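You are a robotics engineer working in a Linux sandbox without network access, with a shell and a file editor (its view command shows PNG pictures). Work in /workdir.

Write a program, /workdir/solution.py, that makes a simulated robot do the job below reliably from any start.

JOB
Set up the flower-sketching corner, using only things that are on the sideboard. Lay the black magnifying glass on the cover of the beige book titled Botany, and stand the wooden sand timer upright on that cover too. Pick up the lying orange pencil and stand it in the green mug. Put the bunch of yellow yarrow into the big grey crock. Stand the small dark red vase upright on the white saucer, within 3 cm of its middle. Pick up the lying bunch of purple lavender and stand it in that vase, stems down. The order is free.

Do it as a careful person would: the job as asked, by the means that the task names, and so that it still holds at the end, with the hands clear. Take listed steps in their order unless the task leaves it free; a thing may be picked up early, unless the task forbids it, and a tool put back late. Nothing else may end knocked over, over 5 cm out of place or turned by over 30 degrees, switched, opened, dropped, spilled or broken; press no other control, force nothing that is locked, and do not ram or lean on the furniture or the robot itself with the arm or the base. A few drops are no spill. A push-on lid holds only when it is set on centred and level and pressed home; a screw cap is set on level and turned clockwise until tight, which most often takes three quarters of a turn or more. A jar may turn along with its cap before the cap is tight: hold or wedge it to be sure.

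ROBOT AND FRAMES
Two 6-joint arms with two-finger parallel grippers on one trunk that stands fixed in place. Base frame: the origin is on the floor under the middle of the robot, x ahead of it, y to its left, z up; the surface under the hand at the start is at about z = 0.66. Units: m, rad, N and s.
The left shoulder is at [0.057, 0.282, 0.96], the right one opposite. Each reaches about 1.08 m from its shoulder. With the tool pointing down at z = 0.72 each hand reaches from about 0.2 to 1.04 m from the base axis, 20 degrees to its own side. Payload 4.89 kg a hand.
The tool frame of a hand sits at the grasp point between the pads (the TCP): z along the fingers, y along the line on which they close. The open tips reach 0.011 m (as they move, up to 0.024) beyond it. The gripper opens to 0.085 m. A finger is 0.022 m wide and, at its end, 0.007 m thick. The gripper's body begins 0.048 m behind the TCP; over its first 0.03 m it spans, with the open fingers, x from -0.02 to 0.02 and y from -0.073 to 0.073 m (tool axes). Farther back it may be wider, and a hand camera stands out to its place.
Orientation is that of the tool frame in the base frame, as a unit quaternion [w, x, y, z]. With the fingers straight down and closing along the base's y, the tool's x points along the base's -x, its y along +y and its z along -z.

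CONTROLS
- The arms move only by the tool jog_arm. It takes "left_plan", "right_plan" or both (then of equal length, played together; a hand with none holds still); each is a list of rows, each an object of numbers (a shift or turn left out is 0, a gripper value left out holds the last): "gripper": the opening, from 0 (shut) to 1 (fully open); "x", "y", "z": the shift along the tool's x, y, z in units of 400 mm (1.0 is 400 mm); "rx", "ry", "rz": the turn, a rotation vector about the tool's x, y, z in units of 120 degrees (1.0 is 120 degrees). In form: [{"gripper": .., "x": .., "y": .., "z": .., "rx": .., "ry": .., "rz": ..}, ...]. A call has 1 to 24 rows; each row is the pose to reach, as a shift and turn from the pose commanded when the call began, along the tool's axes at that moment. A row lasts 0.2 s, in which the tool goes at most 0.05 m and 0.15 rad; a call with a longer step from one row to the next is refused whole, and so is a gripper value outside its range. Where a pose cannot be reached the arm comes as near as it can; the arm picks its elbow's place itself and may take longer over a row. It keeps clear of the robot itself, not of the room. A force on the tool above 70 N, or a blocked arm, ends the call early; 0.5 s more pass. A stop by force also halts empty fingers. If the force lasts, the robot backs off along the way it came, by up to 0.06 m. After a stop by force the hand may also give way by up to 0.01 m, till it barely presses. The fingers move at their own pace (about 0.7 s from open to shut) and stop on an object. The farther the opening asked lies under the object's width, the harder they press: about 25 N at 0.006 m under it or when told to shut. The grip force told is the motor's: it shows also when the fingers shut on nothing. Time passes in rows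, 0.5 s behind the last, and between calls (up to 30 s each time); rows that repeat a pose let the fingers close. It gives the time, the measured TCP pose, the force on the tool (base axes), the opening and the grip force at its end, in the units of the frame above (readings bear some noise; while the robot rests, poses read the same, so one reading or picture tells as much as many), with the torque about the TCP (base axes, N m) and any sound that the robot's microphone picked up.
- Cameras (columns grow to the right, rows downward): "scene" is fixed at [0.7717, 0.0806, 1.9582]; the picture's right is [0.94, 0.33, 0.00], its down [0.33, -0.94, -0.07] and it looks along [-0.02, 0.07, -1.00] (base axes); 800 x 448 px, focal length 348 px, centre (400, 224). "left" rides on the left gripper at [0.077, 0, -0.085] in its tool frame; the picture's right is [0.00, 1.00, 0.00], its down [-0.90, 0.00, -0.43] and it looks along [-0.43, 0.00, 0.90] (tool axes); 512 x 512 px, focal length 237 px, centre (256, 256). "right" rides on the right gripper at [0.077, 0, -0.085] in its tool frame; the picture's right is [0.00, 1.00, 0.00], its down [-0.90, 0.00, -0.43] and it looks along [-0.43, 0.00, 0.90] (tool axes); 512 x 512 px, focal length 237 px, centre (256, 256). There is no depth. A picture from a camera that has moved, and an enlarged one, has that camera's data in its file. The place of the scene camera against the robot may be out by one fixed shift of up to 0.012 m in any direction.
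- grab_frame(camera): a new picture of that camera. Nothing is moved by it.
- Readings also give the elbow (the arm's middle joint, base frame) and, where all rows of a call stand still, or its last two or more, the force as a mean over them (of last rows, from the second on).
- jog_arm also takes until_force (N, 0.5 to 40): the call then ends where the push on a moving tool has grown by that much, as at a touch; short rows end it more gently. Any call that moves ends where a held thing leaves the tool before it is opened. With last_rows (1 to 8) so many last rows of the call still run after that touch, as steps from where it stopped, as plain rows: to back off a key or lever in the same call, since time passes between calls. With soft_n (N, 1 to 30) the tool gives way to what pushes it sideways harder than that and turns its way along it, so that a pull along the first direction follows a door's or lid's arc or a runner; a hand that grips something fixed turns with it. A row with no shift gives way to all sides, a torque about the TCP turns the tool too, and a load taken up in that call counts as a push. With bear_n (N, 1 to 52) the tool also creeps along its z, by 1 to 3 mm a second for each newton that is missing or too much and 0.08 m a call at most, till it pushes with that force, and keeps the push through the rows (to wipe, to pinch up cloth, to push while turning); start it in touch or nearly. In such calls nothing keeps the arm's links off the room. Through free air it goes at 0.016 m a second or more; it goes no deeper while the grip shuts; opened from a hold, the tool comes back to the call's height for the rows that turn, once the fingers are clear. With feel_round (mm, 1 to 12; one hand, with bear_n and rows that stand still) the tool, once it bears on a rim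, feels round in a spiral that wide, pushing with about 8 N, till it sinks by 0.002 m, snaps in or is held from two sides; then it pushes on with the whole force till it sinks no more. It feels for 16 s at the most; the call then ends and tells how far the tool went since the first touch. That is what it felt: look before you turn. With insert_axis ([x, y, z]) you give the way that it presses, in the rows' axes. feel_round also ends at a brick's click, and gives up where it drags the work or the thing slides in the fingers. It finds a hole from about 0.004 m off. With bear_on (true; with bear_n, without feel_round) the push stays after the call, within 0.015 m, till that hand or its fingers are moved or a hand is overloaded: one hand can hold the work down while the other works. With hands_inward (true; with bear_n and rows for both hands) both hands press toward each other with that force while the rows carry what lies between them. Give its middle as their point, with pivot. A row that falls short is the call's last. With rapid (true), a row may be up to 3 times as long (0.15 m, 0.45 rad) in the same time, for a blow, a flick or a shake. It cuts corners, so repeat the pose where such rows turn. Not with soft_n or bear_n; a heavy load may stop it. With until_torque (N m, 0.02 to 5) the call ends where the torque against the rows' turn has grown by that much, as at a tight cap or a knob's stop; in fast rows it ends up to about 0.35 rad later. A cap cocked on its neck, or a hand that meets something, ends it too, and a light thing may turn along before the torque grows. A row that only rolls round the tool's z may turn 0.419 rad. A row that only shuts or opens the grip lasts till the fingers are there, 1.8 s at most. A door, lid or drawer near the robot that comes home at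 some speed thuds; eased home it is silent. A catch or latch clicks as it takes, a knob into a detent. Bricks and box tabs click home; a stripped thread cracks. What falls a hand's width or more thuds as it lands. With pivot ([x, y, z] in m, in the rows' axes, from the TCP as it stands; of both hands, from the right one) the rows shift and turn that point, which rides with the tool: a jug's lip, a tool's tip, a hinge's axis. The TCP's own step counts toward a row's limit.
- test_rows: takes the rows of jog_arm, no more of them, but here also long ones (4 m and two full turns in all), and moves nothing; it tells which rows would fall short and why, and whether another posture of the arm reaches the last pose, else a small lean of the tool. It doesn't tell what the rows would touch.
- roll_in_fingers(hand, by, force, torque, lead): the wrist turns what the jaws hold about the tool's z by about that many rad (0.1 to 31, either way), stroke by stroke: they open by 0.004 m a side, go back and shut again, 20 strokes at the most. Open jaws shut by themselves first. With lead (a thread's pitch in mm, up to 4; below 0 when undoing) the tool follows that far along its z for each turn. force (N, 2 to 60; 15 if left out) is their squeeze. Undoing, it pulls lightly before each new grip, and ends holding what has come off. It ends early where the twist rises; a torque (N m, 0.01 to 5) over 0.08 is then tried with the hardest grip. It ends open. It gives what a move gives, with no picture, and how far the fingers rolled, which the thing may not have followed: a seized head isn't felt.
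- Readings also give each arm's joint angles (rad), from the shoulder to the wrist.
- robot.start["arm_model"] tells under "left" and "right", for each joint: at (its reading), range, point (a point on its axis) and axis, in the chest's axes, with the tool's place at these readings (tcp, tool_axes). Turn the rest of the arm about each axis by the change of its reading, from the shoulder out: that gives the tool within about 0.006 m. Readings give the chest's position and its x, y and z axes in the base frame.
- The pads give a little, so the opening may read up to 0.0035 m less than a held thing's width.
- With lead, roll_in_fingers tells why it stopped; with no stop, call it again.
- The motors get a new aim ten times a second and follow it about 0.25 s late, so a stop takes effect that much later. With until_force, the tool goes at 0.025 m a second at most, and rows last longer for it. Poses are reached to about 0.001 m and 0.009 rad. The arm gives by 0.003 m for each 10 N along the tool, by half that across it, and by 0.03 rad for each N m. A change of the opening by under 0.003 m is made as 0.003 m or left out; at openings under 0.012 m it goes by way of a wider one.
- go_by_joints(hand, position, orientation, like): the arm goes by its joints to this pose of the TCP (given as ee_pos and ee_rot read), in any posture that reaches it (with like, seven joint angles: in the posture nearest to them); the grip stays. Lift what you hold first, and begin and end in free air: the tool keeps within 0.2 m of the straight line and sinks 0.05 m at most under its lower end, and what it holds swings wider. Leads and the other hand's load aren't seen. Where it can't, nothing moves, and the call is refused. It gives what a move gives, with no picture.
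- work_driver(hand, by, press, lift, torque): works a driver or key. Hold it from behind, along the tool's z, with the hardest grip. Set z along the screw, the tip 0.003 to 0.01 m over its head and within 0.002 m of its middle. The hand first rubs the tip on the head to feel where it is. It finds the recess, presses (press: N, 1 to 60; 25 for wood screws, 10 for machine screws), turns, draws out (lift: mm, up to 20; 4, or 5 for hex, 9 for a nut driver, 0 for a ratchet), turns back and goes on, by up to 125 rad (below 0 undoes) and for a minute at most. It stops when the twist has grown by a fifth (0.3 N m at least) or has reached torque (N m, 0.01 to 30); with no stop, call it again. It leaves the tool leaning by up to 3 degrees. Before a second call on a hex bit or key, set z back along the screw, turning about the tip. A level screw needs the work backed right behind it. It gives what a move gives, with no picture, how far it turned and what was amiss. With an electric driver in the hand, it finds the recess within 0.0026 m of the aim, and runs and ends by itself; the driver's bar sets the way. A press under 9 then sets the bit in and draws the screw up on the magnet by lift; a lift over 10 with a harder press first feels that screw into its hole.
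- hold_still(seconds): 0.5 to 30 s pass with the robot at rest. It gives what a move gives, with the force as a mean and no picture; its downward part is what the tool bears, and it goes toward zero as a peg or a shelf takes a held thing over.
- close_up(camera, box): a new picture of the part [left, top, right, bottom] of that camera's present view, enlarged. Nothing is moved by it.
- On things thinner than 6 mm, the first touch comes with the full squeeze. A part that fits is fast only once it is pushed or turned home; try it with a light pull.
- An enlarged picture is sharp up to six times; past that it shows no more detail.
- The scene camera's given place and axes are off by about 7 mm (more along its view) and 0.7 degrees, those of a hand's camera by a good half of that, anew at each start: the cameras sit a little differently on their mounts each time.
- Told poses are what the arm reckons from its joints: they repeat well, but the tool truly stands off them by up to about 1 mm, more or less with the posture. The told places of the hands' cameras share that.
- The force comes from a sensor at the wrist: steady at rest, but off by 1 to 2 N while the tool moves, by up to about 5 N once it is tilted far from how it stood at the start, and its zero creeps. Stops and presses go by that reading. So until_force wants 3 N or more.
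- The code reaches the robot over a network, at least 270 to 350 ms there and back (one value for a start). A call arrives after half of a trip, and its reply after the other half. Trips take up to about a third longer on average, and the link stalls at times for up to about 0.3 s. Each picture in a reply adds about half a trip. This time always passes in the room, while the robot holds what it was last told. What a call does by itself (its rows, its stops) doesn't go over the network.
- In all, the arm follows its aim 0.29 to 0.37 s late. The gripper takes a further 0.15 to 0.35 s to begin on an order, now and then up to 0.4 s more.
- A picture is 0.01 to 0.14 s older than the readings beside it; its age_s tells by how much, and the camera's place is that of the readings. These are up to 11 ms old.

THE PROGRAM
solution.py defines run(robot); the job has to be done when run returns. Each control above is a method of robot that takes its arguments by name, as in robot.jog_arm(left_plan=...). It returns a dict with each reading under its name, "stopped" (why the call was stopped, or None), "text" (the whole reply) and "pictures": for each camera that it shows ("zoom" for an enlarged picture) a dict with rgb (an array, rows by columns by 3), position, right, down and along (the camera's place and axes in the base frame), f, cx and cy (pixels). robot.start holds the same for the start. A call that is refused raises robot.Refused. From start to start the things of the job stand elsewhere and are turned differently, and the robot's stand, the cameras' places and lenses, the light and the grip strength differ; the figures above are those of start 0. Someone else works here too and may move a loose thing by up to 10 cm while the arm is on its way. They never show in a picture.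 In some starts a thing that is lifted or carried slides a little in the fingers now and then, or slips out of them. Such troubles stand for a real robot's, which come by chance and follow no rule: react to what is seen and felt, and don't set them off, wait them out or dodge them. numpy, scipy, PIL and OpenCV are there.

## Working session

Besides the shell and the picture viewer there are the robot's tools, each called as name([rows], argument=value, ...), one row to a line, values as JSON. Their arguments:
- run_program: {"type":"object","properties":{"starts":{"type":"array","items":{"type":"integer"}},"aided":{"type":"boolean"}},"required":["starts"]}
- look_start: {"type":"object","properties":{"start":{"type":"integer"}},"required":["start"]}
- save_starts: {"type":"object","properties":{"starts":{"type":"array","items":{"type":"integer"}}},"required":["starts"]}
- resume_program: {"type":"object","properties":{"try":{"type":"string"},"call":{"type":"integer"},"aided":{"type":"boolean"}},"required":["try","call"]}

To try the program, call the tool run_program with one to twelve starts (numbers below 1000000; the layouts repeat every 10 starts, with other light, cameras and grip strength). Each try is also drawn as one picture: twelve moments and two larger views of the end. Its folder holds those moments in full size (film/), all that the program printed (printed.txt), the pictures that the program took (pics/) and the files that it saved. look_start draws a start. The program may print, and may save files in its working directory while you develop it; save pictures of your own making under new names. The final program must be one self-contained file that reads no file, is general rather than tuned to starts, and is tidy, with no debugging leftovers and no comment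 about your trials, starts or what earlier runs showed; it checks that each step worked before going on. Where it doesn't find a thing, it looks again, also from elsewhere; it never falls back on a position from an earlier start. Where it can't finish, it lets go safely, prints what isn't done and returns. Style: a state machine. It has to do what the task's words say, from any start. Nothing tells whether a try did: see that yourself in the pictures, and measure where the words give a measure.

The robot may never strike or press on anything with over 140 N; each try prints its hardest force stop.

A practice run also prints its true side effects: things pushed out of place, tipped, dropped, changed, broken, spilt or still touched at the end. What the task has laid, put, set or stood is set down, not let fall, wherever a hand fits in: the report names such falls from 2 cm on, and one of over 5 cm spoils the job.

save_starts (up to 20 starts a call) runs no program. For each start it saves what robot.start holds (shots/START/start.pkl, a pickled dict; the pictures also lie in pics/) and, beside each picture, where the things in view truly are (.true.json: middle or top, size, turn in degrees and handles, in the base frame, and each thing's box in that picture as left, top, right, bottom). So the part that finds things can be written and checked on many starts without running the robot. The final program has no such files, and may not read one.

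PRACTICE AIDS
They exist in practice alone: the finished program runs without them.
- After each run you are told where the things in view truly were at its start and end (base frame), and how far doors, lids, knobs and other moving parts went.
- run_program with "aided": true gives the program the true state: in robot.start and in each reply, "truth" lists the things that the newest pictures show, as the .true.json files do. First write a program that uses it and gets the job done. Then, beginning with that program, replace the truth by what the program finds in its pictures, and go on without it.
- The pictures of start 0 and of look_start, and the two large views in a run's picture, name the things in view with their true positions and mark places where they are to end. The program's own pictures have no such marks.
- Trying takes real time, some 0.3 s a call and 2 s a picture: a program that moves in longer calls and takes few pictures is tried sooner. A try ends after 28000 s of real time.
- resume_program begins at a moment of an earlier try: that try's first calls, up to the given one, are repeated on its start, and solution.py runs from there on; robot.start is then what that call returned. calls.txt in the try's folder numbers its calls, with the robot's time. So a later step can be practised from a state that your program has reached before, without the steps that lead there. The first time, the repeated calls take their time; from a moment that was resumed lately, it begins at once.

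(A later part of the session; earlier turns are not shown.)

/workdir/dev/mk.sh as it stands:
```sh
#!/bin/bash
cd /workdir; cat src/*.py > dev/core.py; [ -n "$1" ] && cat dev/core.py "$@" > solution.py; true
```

resume_program(try="087_start215", call=109)

```text
start 215: the program ran to its end; ended at 335 s after 54 calls; force stops 0; side effects: none; picture: runs/089_start215/film.png
truly, at the start (base frame, m): magnifying glass middle [0.42, -0.177, 0.664], turned -146.0 degrees; botany book middle [0.479, -0.415, 0.696], turned -81.0 degrees; sand timer middle [0.699, -0.134, 0.7], turned -176.0 degrees; pencil middle [0.41, 0.219, 0.664], turned 0.0 degrees; yarrow bunch middle [0.557, 0.141, 0.678], turned -94.0 degrees; stoneware crock middle [0.708, -0.368, 0.779], turned -90.0 degrees; glazed vase middle [0.597, -0.21, 0.715], turned 13.0 degrees; saucer middle [0.575, -0.063, 0.669], turned 164.0 degrees; lavender bunch middle [0.764, 0.052, 0.671], turned 115.0 degrees
truly, at the end (base frame, m): magnifying glass middle [0.512, -0.409, 0.704], turned 105.0 degrees; botany book middle [0.479, -0.415, 0.696], turned -81.0 degrees; sand timer middle [0.445, -0.421, 0.74], turned 154.0 degrees; pencil middle [0.784, 0.428, 0.739], turned 51.0 degrees; mug top [0.768, 0.438, 0.667], turned 170.0 degrees; yarrow bunch middle [0.681, -0.371, 0.76], turned 94.0 degrees; stoneware crock middle [0.708, -0.368, 0.779], turned -90.0 degrees; glazed vase middle [0.597, -0.21, 0.715], turned 13.0 degrees; saucer middle [0.575, -0.063, 0.669], turned 164.0 degrees; lavender bunch middle [0.764, 0.052, 0.671], turned 115.0 degrees; mug middle [0.75, 0.441, 0.707], turned 170.0 degrees; mint bunch middle [0.578, 0.404, 0.67], turned 82.0 degrees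; geranium bunch middle [0.473, 0.711, 0.679], turned -90.0 degrees
truly, parts that move: middle sideboard door turns from 0 (shut) to 100 (open) degrees: 0 at the start, 0 to 0 on the way, 0 at the end
Not done: the vase stands on the saucer | Not done: the lavender stands in the vase
```

```bash
cd /workdir; grep -E "SAY|NUDGE|pend|hang|aim_camera" runs/089_start215/log.txt | cut -c1-140; bash dev/mk.sh; cp dev/core.py solution.py; python3 -m pyflakes solution.py 2>&1 | head; python3 -c "import ast;ast.parse(open('solution.py').read())"; diff /tmp/final_087.py solution.py; cp solution.py /tmp/final_090.py
```

```text
 233.0     aim_camera True
 238.0     aim_camera True
 238.0 NUDGE yarrow call 9
 245.8     aim_camera True
 286.5    ODD 31 jog_arm ['stopped in row 7 (left hand): the force on the tool changed by as much as was asked']
 315.8     aim_camera True
 315.8     see pend #17x1 0.88/1.00 [-0.112  0.001  0.   ] 0 sight_lower_end
 315.8     see pend #17x1 0.88/1.00 [-0.112  0.001  0.   ] 0 sight_lower_end
 315.8     hang 1 shift in tool [-0.3  0.  -0.6] turn 0.2 eyes [(-114, np.float64(0.3))]
 326.7    ODD 48 jog_arm ['the left forearm leant on something, up to 20 ', 'stopped in row 10 (left hand): the force on the tool changed by
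 333.9 SAY Not done: the vase stands on the saucer
 333.9 SAY Not done: the lavender stands in the vase
python3.13: No module named pyflakes
1077a1078,1079
>     if name == "pencil":        # nothing on the robot looks like it, so it is also sought right beside the hand
>         view = replace(view, free=np.full_like(view.free, 100))
1130a1133,1141
> def find_across_mouth(view, crock):
>     """The pose of yarrow that has caught across the crock's mouth, by a view from above; or None."""
>     mouth = crock.p + CROCK_HEIGHT * UP
>     if unit(view.pose.p - mouth)[2] < 0.85:
>         return None
>     found = search(LOOKS["yarrow"], [view], Grid(mouth, (0.07, 0.07), 1), mouth[2] - 0.02, within(mouth, 0.07))
>     return found.pose if found.fit > 0.8 * LOOKS["yarrow"].least and found.visible > 0.75 else None
> 
> 
1559a1571,1579
>     def press(self, arm, spot, start):
>         """A push straight down into the crock's mouth at that spot with the shut fingers, as deep as can be; or None."""
>         rim, spaces = self.scene.things["crock"].p[2] + CROCK_HEIGHT, [self.space(arm, 0.0, ["yarrow"])] * 2
>         options = [(100 * (0.06 - depth), Pose(at_height(spot, rim - depth), axes(-UP, heading(yaw))))
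>                    for depth in (0.06, 0.045, 0.03) for yaw in YAWS]
>         downs = (self._checked("yarrow", cost, pose, Pose(at_height(spot, rim + 0.07), pose.R), spaces, np.sign(start[4]))
>                  for cost, pose in self._ranked(arm, options, spaces, start))
>         return next(filter(None, downs), None)
> 
1811c1831
<     SURVEY, CHOOSE, SEARCH, APPROACH, SLIDE, GRASP, CARRY, ALIGN, SET_DOWN, CHECK, RECOVER, PUT_BACK, REVIEW, DONE = range(14)
---
>     SURVEY, CHOOSE, SEARCH, APPROACH, SLIDE, GRASP, CARRY, ALIGN, SET_DOWN, CHECK, NUDGE, RECOVER, PUT_BACK, REVIEW, DONE = range(15)
1829c1849
<         self.given_up, self.reviews = set(), 0
---
>         self.given_up, self.nudges, self.reviews = set(), 0, 0
2099a2120,2121
>         if name == "yarrow" and self.nudges < 3:
>             return State.NUDGE
2100a2123,2140
> 
>     def nudge(self):
>         """Presses lightly on the stems of yarrow that has caught across the crock's mouth, so that it slides in."""
>         rig, arm, crock = self.rig, self.transfer.arm, self.scene.things["crock"]
>         self.nudges += 1
>         sightings = (find_across_mouth(view, crock) for view in self.glimpses(arm, crock.p + CROCK_HEIGHT * UP))
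>         pose = next(filter(None, sightings), None)
>         if pose is None:
>             raise Missing("yarrow")
>         self.scene.things["yarrow"] = pose
>         down = self.planner().press(arm, pose.apply(0.075 * X_AXIS), rig.joints(arm))
>         if down is None:
>             raise Setback("the yarrow has caught on the rim, out of reach")
>         rig.set_opening(arm, 0.0)
>         self.go(arm, down.q_above)
>         rig.move(arm, down.pose, 0.004, until_force=5)
>         must(rig.move(arm, down.above, 0.008))
>         return State.CHECK
```

run_program(starts=[235,238,220,221,222,223,224,225,226,227,228,229])

```text
start 235: the program ran to its end; ended at 489 s after 245 calls; force stops 0; side effects: none; picture: runs/090_start235/film.png
truly, at the start (base frame, m): magnifying glass middle [0.42, -0.177, 0.664], turned -146.0 degrees; botany book middle [0.479, -0.415, 0.696], turned -81.0 degrees; sand timer middle [0.699, -0.134, 0.7], turned -176.0 degrees; pencil middle [0.41, 0.219, 0.664], turned 0.0 degrees; mug top [0.768, 0.438, 0.667], turned 170.0 degrees; yarrow bunch middle [0.557, 0.142, 0.678], turned -94.0 degrees; stoneware crock middle [0.708, -0.368, 0.779], turned -90.0 degrees; glazed vase middle [0.597, -0.21, 0.715], turned 13.0 degrees; saucer middle [0.575, -0.063, 0.669], turned 164.0 degrees; lavender bunch middle [0.764, 0.052, 0.671], turned 115.0 degrees
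truly, at the end (base frame, m): magnifying glass middle [0.515, -0.409, 0.704], turned 105.0 degrees; botany book middle [0.479, -0.415, 0.696], turned -81.0 degrees; sand timer middle [0.445, -0.42, 0.74], turned 155.0 degrees; pencil middle [0.783, 0.425, 0.739], turned 135.0 degrees; mug top [0.768, 0.438, 0.667], turned 170.0 degrees; yarrow bunch middle [0.738, -0.264, 0.745], turned 33.0 degrees; stoneware crock middle [0.735, -0.274, 0.779], turned -90.0 degrees; glazed vase middle [0.573, -0.064, 0.72], turned 30.0 degrees; saucer middle [0.575, -0.063, 0.669], turned 164.0 degrees; lavender bunch middle [0.57, -0.059, 0.781], turned -85.0 degrees; red vase top [0.573, -0.064, 0.67], turned 30.0 degrees
truly, parts that move: right sideboard door turns from 0 (shut) to 100 (open) degrees: 0 at the start, 0 to 0 on the way, 0 at the end; middle sideboard door turns from 0 (shut) to 100 (open) degrees: 0 at the start, 0 to 0 on the way, 0 at the end
align: the crock is not where it should be

start 238: the program ran to its end; ended at 550 s after 282 calls; force stops 0; side effects: none; picture: runs/090_start238/film.png
truly, at the start (base frame, m): magnifying glass middle [0.691, -0.126, 0.664], turned 154.0 degrees; botany book middle [0.809, -0.272, 0.696], turned -36.0 degrees; sand timer middle [0.879, 0.053, 0.7], turned 141.0 degrees; pencil middle [0.312, 0.127, 0.664], turned 45.0 degrees; mug top [0.443, 0.47, 0.667], turned 152.0 degrees; yarrow bunch middle [0.471, 0.176, 0.678], turned -49.0 degrees; stoneware crock middle [0.938, -0.077, 0.779], turned -45.0 degrees; glazed vase middle [0.788, 0.003, 0.715], turned 177.0 degrees; saucer middle [0.561, -0.022, 0.669], turned 129.0 degrees; lavender bunch middle [0.702, 0.225, 0.671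], turned -25.0 degrees; red vase top [0.788, 0.003, 0.665], turned 177.0 degrees
truly, at the end (base frame, m): magnifying glass middle [0.788, -0.301, 0.704], turned 150.0 degrees; botany book middle [0.809, -0.272, 0.696], turned -36.0 degrees; sand timer middle [0.831, -0.244, 0.74], turned 125.0 degrees; pencil middle [0.453, 0.489, 0.742], turned -68.0 degrees; yarrow bunch middle [0.944, -0.073, 0.746], turned 43.0 degrees; stoneware crock middle [0.938, -0.077, 0.779], turned -45.0 degrees; glazed vase middle [0.56, -0.02, 0.72], turned 178.0 degrees; saucer middle [0.561, -0.022, 0.669], turned 129.0 degrees; lavender bunch middle [0.557, -0.014, 0.779], turned -63.0 degrees; red vase top [0.56, -0.02, 0.67], turned 178.0 degrees
truly, parts that move: middle sideboard door turns from 0 (shut) to 100 (open) degrees: 0 at the start, 0 to 0 on the way, 0 at the end
carry: stopped in row 8 (right hand): the held thing left the tool; the commanded pose is now the measured one
carry: stopped in row 5 (right hand): the held thing left the tool; the commanded pose is now the measured one

start 220: the program ran to its end; ended at 477 s after 221 calls; force stops 0; side effects: none; picture: runs/090_start220/film.png
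truly, at the start (base frame, m): magnifying glass middle [0.772, 0.004, 0.664], turned 54.0 degrees; botany book middle [0.773, -0.237, 0.696], turned -36.0 degrees; sand timer middle [0.727, 0.198, 0.7], turned 89.0 degrees; pencil middle [0.276, 0.162, 0.664], turned 45.0 degrees; yarrow bunch middle [0.435, 0.211, 0.678], turned -49.0 degrees; stoneware crock middle [0.969, -0.066, 0.779], turned 126.0 degrees; glazed vase middle [0.616, 0.067, 0.715], turned 80.0 degrees; saucer middle [0.489, -0.094, 0.669], turned -133.0 degrees; lavender bunch middle [0.525, 0.402, 0.671], turned 161.0 degrees
truly, at the end (base frame, m): magnifying glass middle [0.794, -0.207, 0.704], turned -30.0 degrees; botany book middle [0.773, -0.237, 0.696], turned -36.0 degrees; sand timer middle [0.756, -0.266, 0.74], turned 60.0 degrees; pencil middle [0.389, 0.56, 0.742], turned 165.0 degrees; yarrow bunch middle [0.969, -0.073, 0.759], turned 41.0 degrees; stoneware crock middle [0.969, -0.066, 0.779], turned 126.0 degrees; glazed vase middle [0.49, -0.093, 0.72], turned 63.0 degrees; saucer middle [0.489, -0.094, 0.669], turned -133.0 degrees; lavender bunch middle [0.487, -0.089, 0.781], turned -145.0 degrees; red vase top [0.49, -0.093, 0.67], turned 63.0 degrees
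truly, parts that move: right sideboard door turns from 0 (shut) to 100 (open) degrees: 0 at the start, 0 to 0 on the way, 0 at the end; middle sideboard door turns from 0 (shut) to 100 (open) degrees: 0 at the start, 0 to 0 on the way, 0 at the end
grasp: a finger landed on something

start 221: the program ran to its end; ended at 420 s after 210 calls; force stops 0; side effects: none; picture: runs/090_start221/film.png
truly, at the start (base frame, m): magnifying glass middle [0.595, -0.245, 0.664], turned 53.0 degrees; botany book middle [0.773, -0.308, 0.696], turned -36.0 degrees; sand timer middle [0.749, 0.071, 0.7], turned 141.0 degrees; pencil middle [0.276, 0.091, 0.664], turned 45.0 degrees; mug top [0.484, 0.394, 0.667], turned -175.0 degrees; yarrow bunch middle [0.435, 0.14, 0.678], turned -49.0 degrees; stoneware crock middle [0.902, -0.113, 0.779], turned -45.0 degrees; glazed vase middle [0.791, 0.004, 0.715], turned -107.0 degrees; saucer middle [0.504, -0.127, 0.669], turned 92.0 degrees; lavender bunch middle [0.6, 0.255, 0.671], turned 138.0 degrees
truly, at the end (base frame, m): magnifying glass middle [0.753, -0.335, 0.704], turned -30.0 degrees; botany book middle [0.773, -0.308, 0.696], turned -36.0 degrees; sand timer middle [0.795, -0.28, 0.74], turned 129.0 degrees; pencil middle [0.499, 0.409, 0.742], turned -2.0 degrees; mug top [0.484, 0.394, 0.667], turned -175.0 degrees; yarrow bunch middle [0.919, -0.122, 0.758], turned -120.0 degrees; stoneware crock middle [0.902, -0.113, 0.779], turned -45.0 degrees; glazed vase middle [0.506, -0.128, 0.72], turned -108.0 degrees; saucer middle [0.504, -0.127, 0.669], turned 92.0 degrees; lavender bunch middle [0.502, -0.123, 0.781], turned -157.0 degrees; red vase top [0.506, -0.128, 0.67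], turned -108.0 degrees
truly, parts that move: right sideboard door turns from 0 (shut) to 100 (open) degrees: 0 at the start, 0 to 0 on the way, 0 at the end; middle sideboard door turns from 0 (shut) to 100 (open) degrees: 0 at the start, 0 to 0 on the way, 0 at the end

start 222: the program ran to its end; ended at 426 s after 214 calls; force stops 0; side effects: none; picture: runs/090_start222/film.png
truly, at the start (base frame, m): magnifying glass middle [0.609, -0.114, 0.664], turned 29.0 degrees; botany book middle [0.809, -0.272, 0.696], turned -36.0 degrees; sand timer middle [0.742, 0.152, 0.7], turned -59.0 degrees; pencil middle [0.312, 0.127, 0.664], turned 45.0 degrees; mug top [0.604, 0.356, 0.667], turned 152.0 degrees; yarrow bunch middle [0.471, 0.176, 0.678], turned -49.0 degrees; stoneware crock middle [0.989, -0.078, 0.779], turned 47.0 degrees; glazed vase middle [0.7, 0.021, 0.715], turned 92.0 degrees; saucer middle [0.545, -0.01, 0.669], turned -45.0 degrees; lavender bunch middle [0.582, 0.224, 0.671], turned -45.0 degrees
truly, at the end (base frame, m): magnifying glass middle [0.788, -0.301, 0.704], turned -30.0 degrees; botany book middle [0.809, -0.272, 0.696], turned -36.0 degrees; sand timer middle [0.832, -0.245, 0.74], turned -90.0 degrees; pencil middle [0.623, 0.362, 0.739], turned -142.0 degrees; mug top [0.604, 0.356, 0.667], turned 152.0 degrees; yarrow bunch middle [0.987, -0.075, 0.755], turned -9.0 degrees; stoneware crock middle [0.989, -0.078, 0.779], turned 47.0 degrees; glazed vase middle [0.545, -0.011, 0.72], turned 88.0 degrees; saucer middle [0.545, -0.01, 0.669], turned -45.0 degrees; lavender bunch middle [0.542, -0.006, 0.78], turned -74.0 degrees; red vase top [0.545, -0.011, 0.67], turned 88.0 degrees
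truly, parts that move: middle sideboard door turns from 0 (shut) to 100 (open) degrees: 0 at the start, 0 to 0 on the way, 0 at the end

start 223: the program ran to its end; ended at 440 s after 210 calls; force stops 0; side effects: none; picture: runs/090_start223/film.png
truly, at the start (base frame, m): magnifying glass middle [0.676, -0.169, 0.664], turned -132.0 degrees; botany book middle [0.809, -0.343, 0.696], turned -36.0 degrees; sand timer middle [0.652, -0.033, 0.7], turned -114.0 degrees; pencil middle [0.312, 0.056, 0.664], turned 45.0 degrees; mug top [0.452, 0.363, 0.667], turned 151.0 degrees; yarrow bunch middle [0.471, 0.105, 0.678], turned -49.0 degrees; stoneware crock middle [0.938, -0.148, 0.779], turned -45.0 degrees; glazed vase middle [0.779, 0.105, 0.715], turned 58.0 degrees; saucer middle [0.503, -0.156, 0.669], turned -63.0 degrees; lavender bunch middle [0.624, 0.198, 0.671], turned 127.0 degrees; red vase top [0.779, 0.105, 0.665], turned 58.0 degrees
truly, at the end (base frame, m): magnifying glass middle [0.788, -0.373, 0.704], turned 150.0 degrees; botany book middle [0.809, -0.343, 0.696], turned -36.0 degrees; sand timer middle [0.832, -0.317, 0.74], turned -144.0 degrees; pencil middle [0.436, 0.378, 0.742], turned -34.0 degrees; mug top [0.452, 0.363, 0.667], turned 151.0 degrees; yarrow bunch middle [0.965, -0.105, 0.816], turned -60.0 degrees; stoneware crock middle [0.938, -0.148, 0.779], turned -45.0 degrees; glazed vase middle [0.501, -0.157, 0.72], turned 43.0 degrees; saucer middle [0.503, -0.156, 0.669], turned -63.0 degrees; lavender bunch middle [0.502, -0.163, 0.78], turned 139.0 degrees; red vase top [0.501, -0.157, 0.67], turned 43.0 degrees
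truly, parts that move: right sideboard door turns from 0 (shut) to 100 (open) degrees: 0 at the start, 0 to 0 on the way, 0 at the end; middle sideboard door turns from 0 (shut) to 100 (open) degrees: 0 at the start, 0 to 0 on the way, 0 at the end
grasp: the pencil has been moved

start 224: the program ran to its end; ended at 481 s after 229 calls; force stops 0; side effects: none; picture: runs/090_start224/film.png
truly, at the start (base frame, m): magnifying glass middle [0.525, -0.178, 0.664], turned 170.0 degrees; botany book middle [0.738, -0.272, 0.696], turned -36.0 degrees; sand timer middle [0.791, 0.07, 0.7], turned 2.0 degrees; pencil middle [0.241, 0.127, 0.664], turned 45.0 degrees; mug top [0.476, 0.414, 0.667], turned -138.0 degrees; yarrow bunch middle [0.4, 0.176, 0.678], turned -49.0 degrees; stoneware crock middle [0.867, -0.077, 0.779], turned -45.0 degrees; glazed vase middle [0.636, 0.108, 0.715], turned 106.0 degrees; saucer middle [0.541, 0.005, 0.669], turned -64.0 degrees; lavender bunch middle [0.518, 0.228, 0.671], turned -52.0 degrees; red vase top [0.636, 0.108, 0.665], turned 106.0 degrees
truly, at the end (base frame, m): magnifying glass middle [0.718, -0.303, 0.704], turned 150.0 degrees; botany book middle [0.738, -0.272, 0.696], turned -36.0 degrees; sand timer middle [0.76, -0.245, 0.74], turned -28.0 degrees; pencil middle [0.488, 0.427, 0.74], turned 89.0 degrees; mug top [0.476, 0.414, 0.667], turned -138.0 degrees; yarrow bunch middle [0.4, 0.176, 0.678], turned -49.0 degrees; stoneware crock middle [0.867, -0.077, 0.779], turned -45.0 degrees; glazed vase middle [0.542, 0.005, 0.72], turned 106.0 degrees; saucer middle [0.541, 0.005, 0.669], turned -64.0 degrees; lavender bunch middle [0.538, 0.009, 0.782], turned -144.0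 degrees; red vase top [0.542, 0.005, 0.67], turned 106.0 degrees
truly, parts that move: right sideboard door turns from 0 (shut) to 100 (open) degrees: 0 at the start, 0 to 0 on the way, 0 at the end
grasp: stopped in row 4 (right hand): the held thing left the tool; the commanded pose is now the measured one
the yarrow cannot be found
Not done: the yarrow is in the crock

start 225: the program ran to its end; ended at 498 s after 237 calls; force stops 0; side effects: none; picture: runs/090_start225/film.png
truly, at the start (base frame, m): magnifying glass middle [0.42, -0.177, 0.664], turned -146.0 degrees; botany book middle [0.479, -0.415, 0.696], turned -81.0 degrees; sand timer middle [0.699, -0.134, 0.7], turned -176.0 degrees; pencil middle [0.41, 0.219, 0.664], turned 0.0 degrees; mug top [0.768, 0.438, 0.667], turned 170.0 degrees; yarrow bunch middle [0.557, 0.142, 0.678], turned -94.0 degrees; stoneware crock middle [0.708, -0.368, 0.779], turned -90.0 degrees; glazed vase middle [0.597, -0.21, 0.715], turned 13.0 degrees; saucer middle [0.575, -0.063, 0.669], turned 164.0 degrees; lavender bunch middle [0.764, 0.052, 0.671], turned 115.0 degrees; red vase top [0.597, -0.21, 0.665], turned 13.0 degrees
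truly, at the end (base frame, m): magnifying glass middle [0.515, -0.41, 0.704], turned 105.0 degrees; botany book middle [0.479, -0.415, 0.696], turned -81.0 degrees; sand timer middle [0.444, -0.421, 0.74], turned 154.0 degrees; pencil middle [0.782, 0.425, 0.739], turned -178.0 degrees; mug top [0.768, 0.438, 0.667], turned 170.0 degrees; yarrow bunch middle [0.727, -0.38, 0.774], turned -20.0 degrees; stoneware crock middle [0.708, -0.368, 0.779], turned -90.0 degrees; glazed vase middle [0.575, -0.062, 0.72], turned 28.0 degrees; saucer middle [0.575, -0.063, 0.669], turned 164.0 degrees; lavender bunch middle [0.572, -0.057, 0.78], turned -13.0 degrees; red vase top [0.575, -0.062, 0.67], turned 28.0 degrees
truly, parts that move: right sideboard door turns from 0 (shut) to 100 (open) degrees: 0 at the start, 0 to 0 on the way, 0 at the end; middle sideboard door turns from 0 (shut) to 100 (open) degrees: 0 at the start, 0 to 0 on the way, 0 at the end
grasp: stopped in row 4 (right hand): the held thing left the tool; the commanded pose is now the measured one

start 226: the program ran to its end; ended at 404 s after 208 calls; force stops 0; side effects: none; picture: runs/090_start226/film.png
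truly, at the start (base frame, m): magnifying glass middle [0.467, -0.169, 0.664], turned 126.0 degrees; botany book middle [0.738, -0.272, 0.696], turned -36.0 degrees; sand timer middle [0.679, 0.205, 0.7], turned 46.0 degrees; pencil middle [0.241, 0.127, 0.664], turned 45.0 degrees; mug top [0.36, 0.435, 0.667], turned 14.0 degrees; yarrow bunch middle [0.4, 0.176, 0.678], turned -49.0 degrees; stoneware crock middle [0.867, -0.077, 0.779], turned -45.0 degrees; glazed vase middle [0.733, 0.034, 0.715], turned -32.0 degrees; saucer middle [0.525, -0.051, 0.669], turned -141.0 degrees; lavender bunch middle [0.535, 0.199, 0.671], turned 139.0 degrees
truly, at the end (base frame, m): magnifying glass middle [0.718, -0.3, 0.704], turned 135.0 degrees; botany book middle [0.738, -0.272, 0.696], turned -36.0 degrees; sand timer middle [0.763, -0.244, 0.74], turned 17.0 degrees; pencil middle [0.36, 0.455, 0.739], turned -105.0 degrees; mug top [0.36, 0.435, 0.667], turned 14.0 degrees; yarrow bunch middle [0.873, -0.066, 0.745], turned 16.0 degrees; stoneware crock middle [0.867, -0.077, 0.779], turned -45.0 degrees; glazed vase middle [0.525, -0.055, 0.72], turned -29.0 degrees; saucer middle [0.525, -0.051, 0.669], turned -141.0 degrees; lavender bunch middle [0.528, -0.061, 0.777], turned -166.0 degrees; red vase top [0.525, -0.055, 0.67], turned -29.0 degrees
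truly, parts that move: right sideboard door turns from 0 (shut) to 100 (open) degrees: 0 at the start, 0 to 0 on the way, 0 at the end; middle sideboard door turns from 0 (shut) to 100 (open) degrees: 0 at the start, 0 to 0 on the way, 0 at the end

start 227: the program ran to its end; ended at 415 s after 200 calls; force stops 0; side effects: none; picture: runs/090_start227/film.png
truly, at the start (base frame, m): magnifying glass middle [0.691, -0.131, 0.664], turned 42.0 degrees; botany book middle [0.809, -0.343, 0.696], turned -36.0 degrees; sand timer middle [0.569, -0.001, 0.7], turned 66.0 degrees; pencil middle [0.312, 0.056, 0.664], turned 45.0 degrees; yarrow bunch middle [0.471, 0.105, 0.678], turned -49.0 degrees; stoneware crock middle [0.938, -0.148, 0.779], turned -45.0 degrees; glazed vase middle [0.747, 0.082, 0.715], turned -53.0 degrees; saucer middle [0.45, -0.11, 0.669], turned -65.0 degrees; lavender bunch middle [0.609, 0.2, 0.671], turned 125.0 degrees; red vase top [0.747, 0.082, 0.665], turned -53.0 degrees
truly, at the end (base frame, m): magnifying glass middle [0.789, -0.372, 0.704], turned -30.0 degrees; botany book middle [0.809, -0.343, 0.696], turned -36.0 degrees; sand timer middle [0.831, -0.316, 0.74], turned 37.0 degrees; pencil middle [0.427, 0.434, 0.739], turned -177.0 degrees; mug top [0.429, 0.415, 0.667], turned -77.0 degrees; yarrow bunch middle [0.962, -0.148, 0.775], turned 26.0 degrees; stoneware crock middle [0.938, -0.148, 0.779], turned -45.0 degrees; glazed vase middle [0.451, -0.11, 0.72], turned -53.0 degrees; saucer middle [0.45, -0.11, 0.669], turned -65.0 degrees; lavender bunch middle [0.456, -0.116, 0.783], turned 72.0 degrees; red vase top [0.451, -0.11, 0.67], turned -53.0 degrees
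truly, parts that move: right sideboard door turns from 0 (shut) to 100 (open) degrees: 0 at the start, 0 to 0 on the way, 0 at the end; middle sideboard door turns from 0 (shut) to 100 (open) degrees: 0 at the start, 0 to 0 on the way, 0 at the end

start 228: the program ran to its end; ended at 561 s after 279 calls; force stops 0; side effects: none; picture: runs/090_start228/film.png
truly, at the start (base frame, m): magnifying glass middle [0.691, -0.126, 0.664], turned 154.0 degrees; botany book middle [0.809, -0.272, 0.696], turned -36.0 degrees; sand timer middle [0.879, 0.053, 0.7], turned 141.0 degrees; pencil middle [0.312, 0.127, 0.664], turned 45.0 degrees; mug top [0.443, 0.47, 0.667], turned 152.0 degrees; yarrow bunch middle [0.471, 0.176, 0.678], turned -49.0 degrees; stoneware crock middle [0.938, -0.077, 0.779], turned -45.0 degrees; glazed vase middle [0.788, 0.003, 0.715], turned 177.0 degrees; saucer middle [0.561, -0.022, 0.669], turned 129.0 degrees; lavender bunch middle [0.702, 0.225, 0.671], turned -25.0 degrees; red vase top [0.788, 0.003, 0.665], turned 177.0 degrees
truly, at the end (base frame, m): magnifying glass middle [0.789, -0.301, 0.704], turned 150.0 degrees; botany book middle [0.809, -0.272, 0.696], turned -36.0 degrees; sand timer middle [0.83, -0.245, 0.74], turned 126.0 degrees; pencil middle [0.455, 0.489, 0.742], turned 41.0 degrees; mug top [0.443, 0.47, 0.667], turned 152.0 degrees; yarrow bunch middle [0.937, -0.089, 0.759], turned 29.0 degrees; stoneware crock middle [0.938, -0.077, 0.779], turned -45.0 degrees; glazed vase middle [0.56, -0.021, 0.72], turned 176.0 degrees; saucer middle [0.561, -0.022, 0.669], turned 129.0 degrees; lavender bunch middle [0.563, -0.026, 0.779], turned 171.0 degrees; red vase top [0.56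, -0.021, 0.67], turned 176.0 degrees
truly, parts that move: right sideboard door turns from 0 (shut) to 100 (open) degrees: 0 at the start, 0 to 0 on the way, 0 at the end; middle sideboard door turns from 0 (shut) to 100 (open) degrees: 0 at the start, 0 to 0 on the way, 0 at the end
grasp: stopped in row 4 (right hand): the held thing left the tool; the commanded pose is now the measured one
grasp: stopped in row 4 (right hand): the held thing left the tool; the commanded pose is now the measured one

start 229: the program ran to its end; ended at 491 s after 241 calls; force stops 0; side effects: none; picture: runs/090_start229/film.png
truly, at the start (base frame, m): magnifying glass middle [0.431, -0.107, 0.664], turned 144.0 degrees; botany book middle [0.773, -0.308, 0.696], turned -36.0 degrees; sand timer middle [0.704, 0.071, 0.7], turned 149.0 degrees; pencil middle [0.276, 0.091, 0.664], turned 45.0 degrees; mug top [0.39, 0.442, 0.667], turned 39.0 degrees; yarrow bunch middle [0.435, 0.14, 0.678], turned -49.0 degrees; stoneware crock middle [0.902, -0.113, 0.779], turned -45.0 degrees; glazed vase middle [0.775, -0.01, 0.715], turned -84.0 degrees; saucer middle [0.552, -0.066, 0.669], turned -48.0 degrees; lavender bunch middle [0.616, 0.25, 0.671], turned -76.0 degrees; red vase top [0.775, -0.01, 0.665], turned -84.0 degrees
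truly, at the end (base frame, m): magnifying glass middle [0.753, -0.338, 0.704], turned 135.0 degrees; botany book middle [0.773, -0.308, 0.696], turned -36.0 degrees; sand timer middle [0.795, -0.28, 0.74], turned 119.0 degrees; pencil middle [0.398, 0.462, 0.742], turned 44.0 degrees; yarrow bunch middle [0.917, -0.119, 0.756], turned -116.0 degrees; stoneware crock middle [0.902, -0.113, 0.779], turned -45.0 degrees; glazed vase middle [0.549, -0.064, 0.72], turned -96.0 degrees; saucer middle [0.552, -0.066, 0.669], turned -48.0 degrees; lavender bunch middle [0.547, -0.069, 0.78], turned 13.0 degrees; red vase top [0.549, -0.064, 0.67], turned -96.0 degrees
truly, parts that move: right sideboard door turns from 0 (shut) to 100 (open) degrees: 0 at the start, 0 to 0 on the way, 0 at the end
grasp: stopped in row 4 (right hand): the held thing left the tool; the commanded pose is now the measured one
```

```bash
cd /workdir; grep -H "leant" runs/08*/log.txt runs/07*/log.txt | cut -c1-200; grep -B6 -A4 leant runs/089_start215/log.txt | cut -c1-220; python3 - <<'E'
from PIL import Image, ImageDraw
import glob,re
def mont(fs,out,cols=6,S=330):
    W=Image.new('RGB',(cols*S,((len(fs)+cols-1)//cols)*S))
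    for i,f in enumerate(fs):
        im=Image.open(f).convert('RGB'); im.thumbnail((S,S))
        ImageDraw.Draw(im).text((4,4),f.split('start')[-1],fill=(255,255,0))
        W.paste(im,((i%cols)*S,(i//cols)*S))
    W.save(out)
def pick(s,a,b): return [f for f in sorted(glob.glob(f'runs/090_start{s}/pics/*.png')) if a<=int(f.split('/')[-1][:3])<=b and 'scene' not in f]
mont(pick(224,88,150)[:18]+pick(223,105,125)[-3:]+pick(223,225,400)[-3:],'/tmp/m224.png')
E
sed -n 66,92p runs/090_start224/calls.txt | tr '\n' ';'
```

```text
runs/084_start155/log.txt: 416.2    ODD 195 jog_arm ['the left forearm leant on something, up to 4 ', 'stopped in row 6 (left hand): the force on the tool changed by as much as was asked']
runs/084_start155/log.txt: 418.3    ODD 196 jog_arm ['the left forearm leant on something, up to 4 ', 'stopped in row 4 (left hand): the force on the tool changed by as much as was asked']
runs/086_start66/log.txt: 403.6    ODD 184 jog_arm ['the right forearm leant on something, up to 80 ', 'hardest press of base, trunk or arm so far: 79 ', 'stops so far: ', 'stopped in row 16 (right ha
runs/086_start66/log.txt: 408.5    ODD 185 jog_arm ['the right forearm leant on something, up to 79 ', 'hardest press of base, trunk or arm so far: 79 ', 'stops so far: ', 'stopped in row 7 (right han
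runs/089_start215/log.txt: 326.7    ODD 48 jog_arm ['the left forearm leant on something, up to 20 ', 'stopped in row 10 (left hand): the force on the tool changed by as much as was asked']
runs/089_start215/log.txt: 329.5    ODD 50 jog_arm ['the left forearm leant on something, up to 9 ']
runs/089_start215/log.txt: 331.7    ODD 51 jog_arm ['the left forearm leant on something, up to 9 ']
runs/075_start65/log.txt: 572.8    ODD 250 jog_arm ['the left forearm leant on something, up to 20 ', 'stopped in row 9 (left hand): the force on the tool changed by as much as was asked']
runs/075_start65/log.txt: 575.5    ODD 252 jog_arm ['the left forearm leant on something, up to 5 ']
runs/075_start65/log.txt: 578.1    ODD 253 jog_arm ['the left forearm leant on something, up to 4 ']
runs/079_start125/log.txt: 429.2    ODD 210 jog_arm ['the left forearm leant on something, up to 20 ', 'stopped in row 8 (left hand): the force on the tool changed by as much as was asked']
runs/079_start125/log.txt: 431.6    ODD 211 jog_arm ['the left forearm leant on something, up to 19 ', 'stopped in row 5 (left hand): the force on the tool changed by as much as was asked']
runs/079_start125/log.txt: 433.3    ODD 213 jog_arm ['the left forearm leant on something, up to 11 ']
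runs/079_start125/log.txt: 436.0    ODD 214 jog_arm ['the left forearm leant on something, up to 8 ']
 315.8     see pend #17x1 0.88/1.00 [-0.112  0.001  0.   ] 0 sight_lower_end
 315.8     holds (True, 0.0084, 23.8)
 315.8     see pend #17x1 0.88/1.00 [-0.112  0.001  0.   ] 0 sight_lower_end
 315.8     hang 1 shift in tool [-0.3  0.  -0.6] turn 0.2 eyes [(-114, np.float64(0.3))]
 315.8     see mug #17x1 0.64/1.00 [0.766 0.435 0.66 ] 149 find_near
 319.2 SET_DOWN pencil call 45
 326.7    ODD 48 jog_arm ['the left forearm leant on something, up to 20 ', 'stopped in row 10 (left hand): the force on the tool changed by as much as was asked']
 329.5     holds (True, 0.0084, 23.7)
 329.5     lower (np.float64(0.0022), array([-2.2,  2.2,  3.3]), 0.0084, 23.7)
 329.5     see mug #18x1 0.66/0.64 [0.767 0.434 0.66 ] 155 match_in_place
 329.5    ODD 50 jog_arm ['the left forearm leant on something, up to 9 ']
 331.7     grip l 26.4: 26.0/0.0
 331.7    ODD 51 jog_arm ['the left forearm leant on something, up to 9 ']
 333.9 CHECK pencil call 51
 333.9     area orange scene #21 3.0
 333.9 CHOOSE pencil call 54
 333.9   plan pencil left flip 1.0 cost 3.3 lean 0 side -1.0 down [0.7677 0.4346 0.7821] cpu 0.0
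66 155.3 s jog_arm;67 157.3 s jog_arm;68 159.0 s jog_arm;69 159.3 s grab_frame;70 160.6 s jog_arm;71 162.4 s jog_arm;72 162.8 s grab_frame;73 166.1 s jog_arm;74 166.4 s grab_frame;75 169.0 s jog_arm;76 170.7 s jog_arm;77 172.5 s jog_arm;78 174.3 s jog_arm;79 176.7 s jog_arm;80 180.1 s jog_arm;81 182.4 s jog_arm;82 182.7 s grab_frame;83 185.0 s jog_arm;84 188.2 s jog_arm;85 191.2 s jog_arm;86 191.5 s grab_frame;87 193.5 s jog_arm;88 195.7 s jog_arm;89 196.0 s grab_frame;90 201.2 s jog_arm;91 201.4 s grab_frame;92 201.9 s close_up;
```

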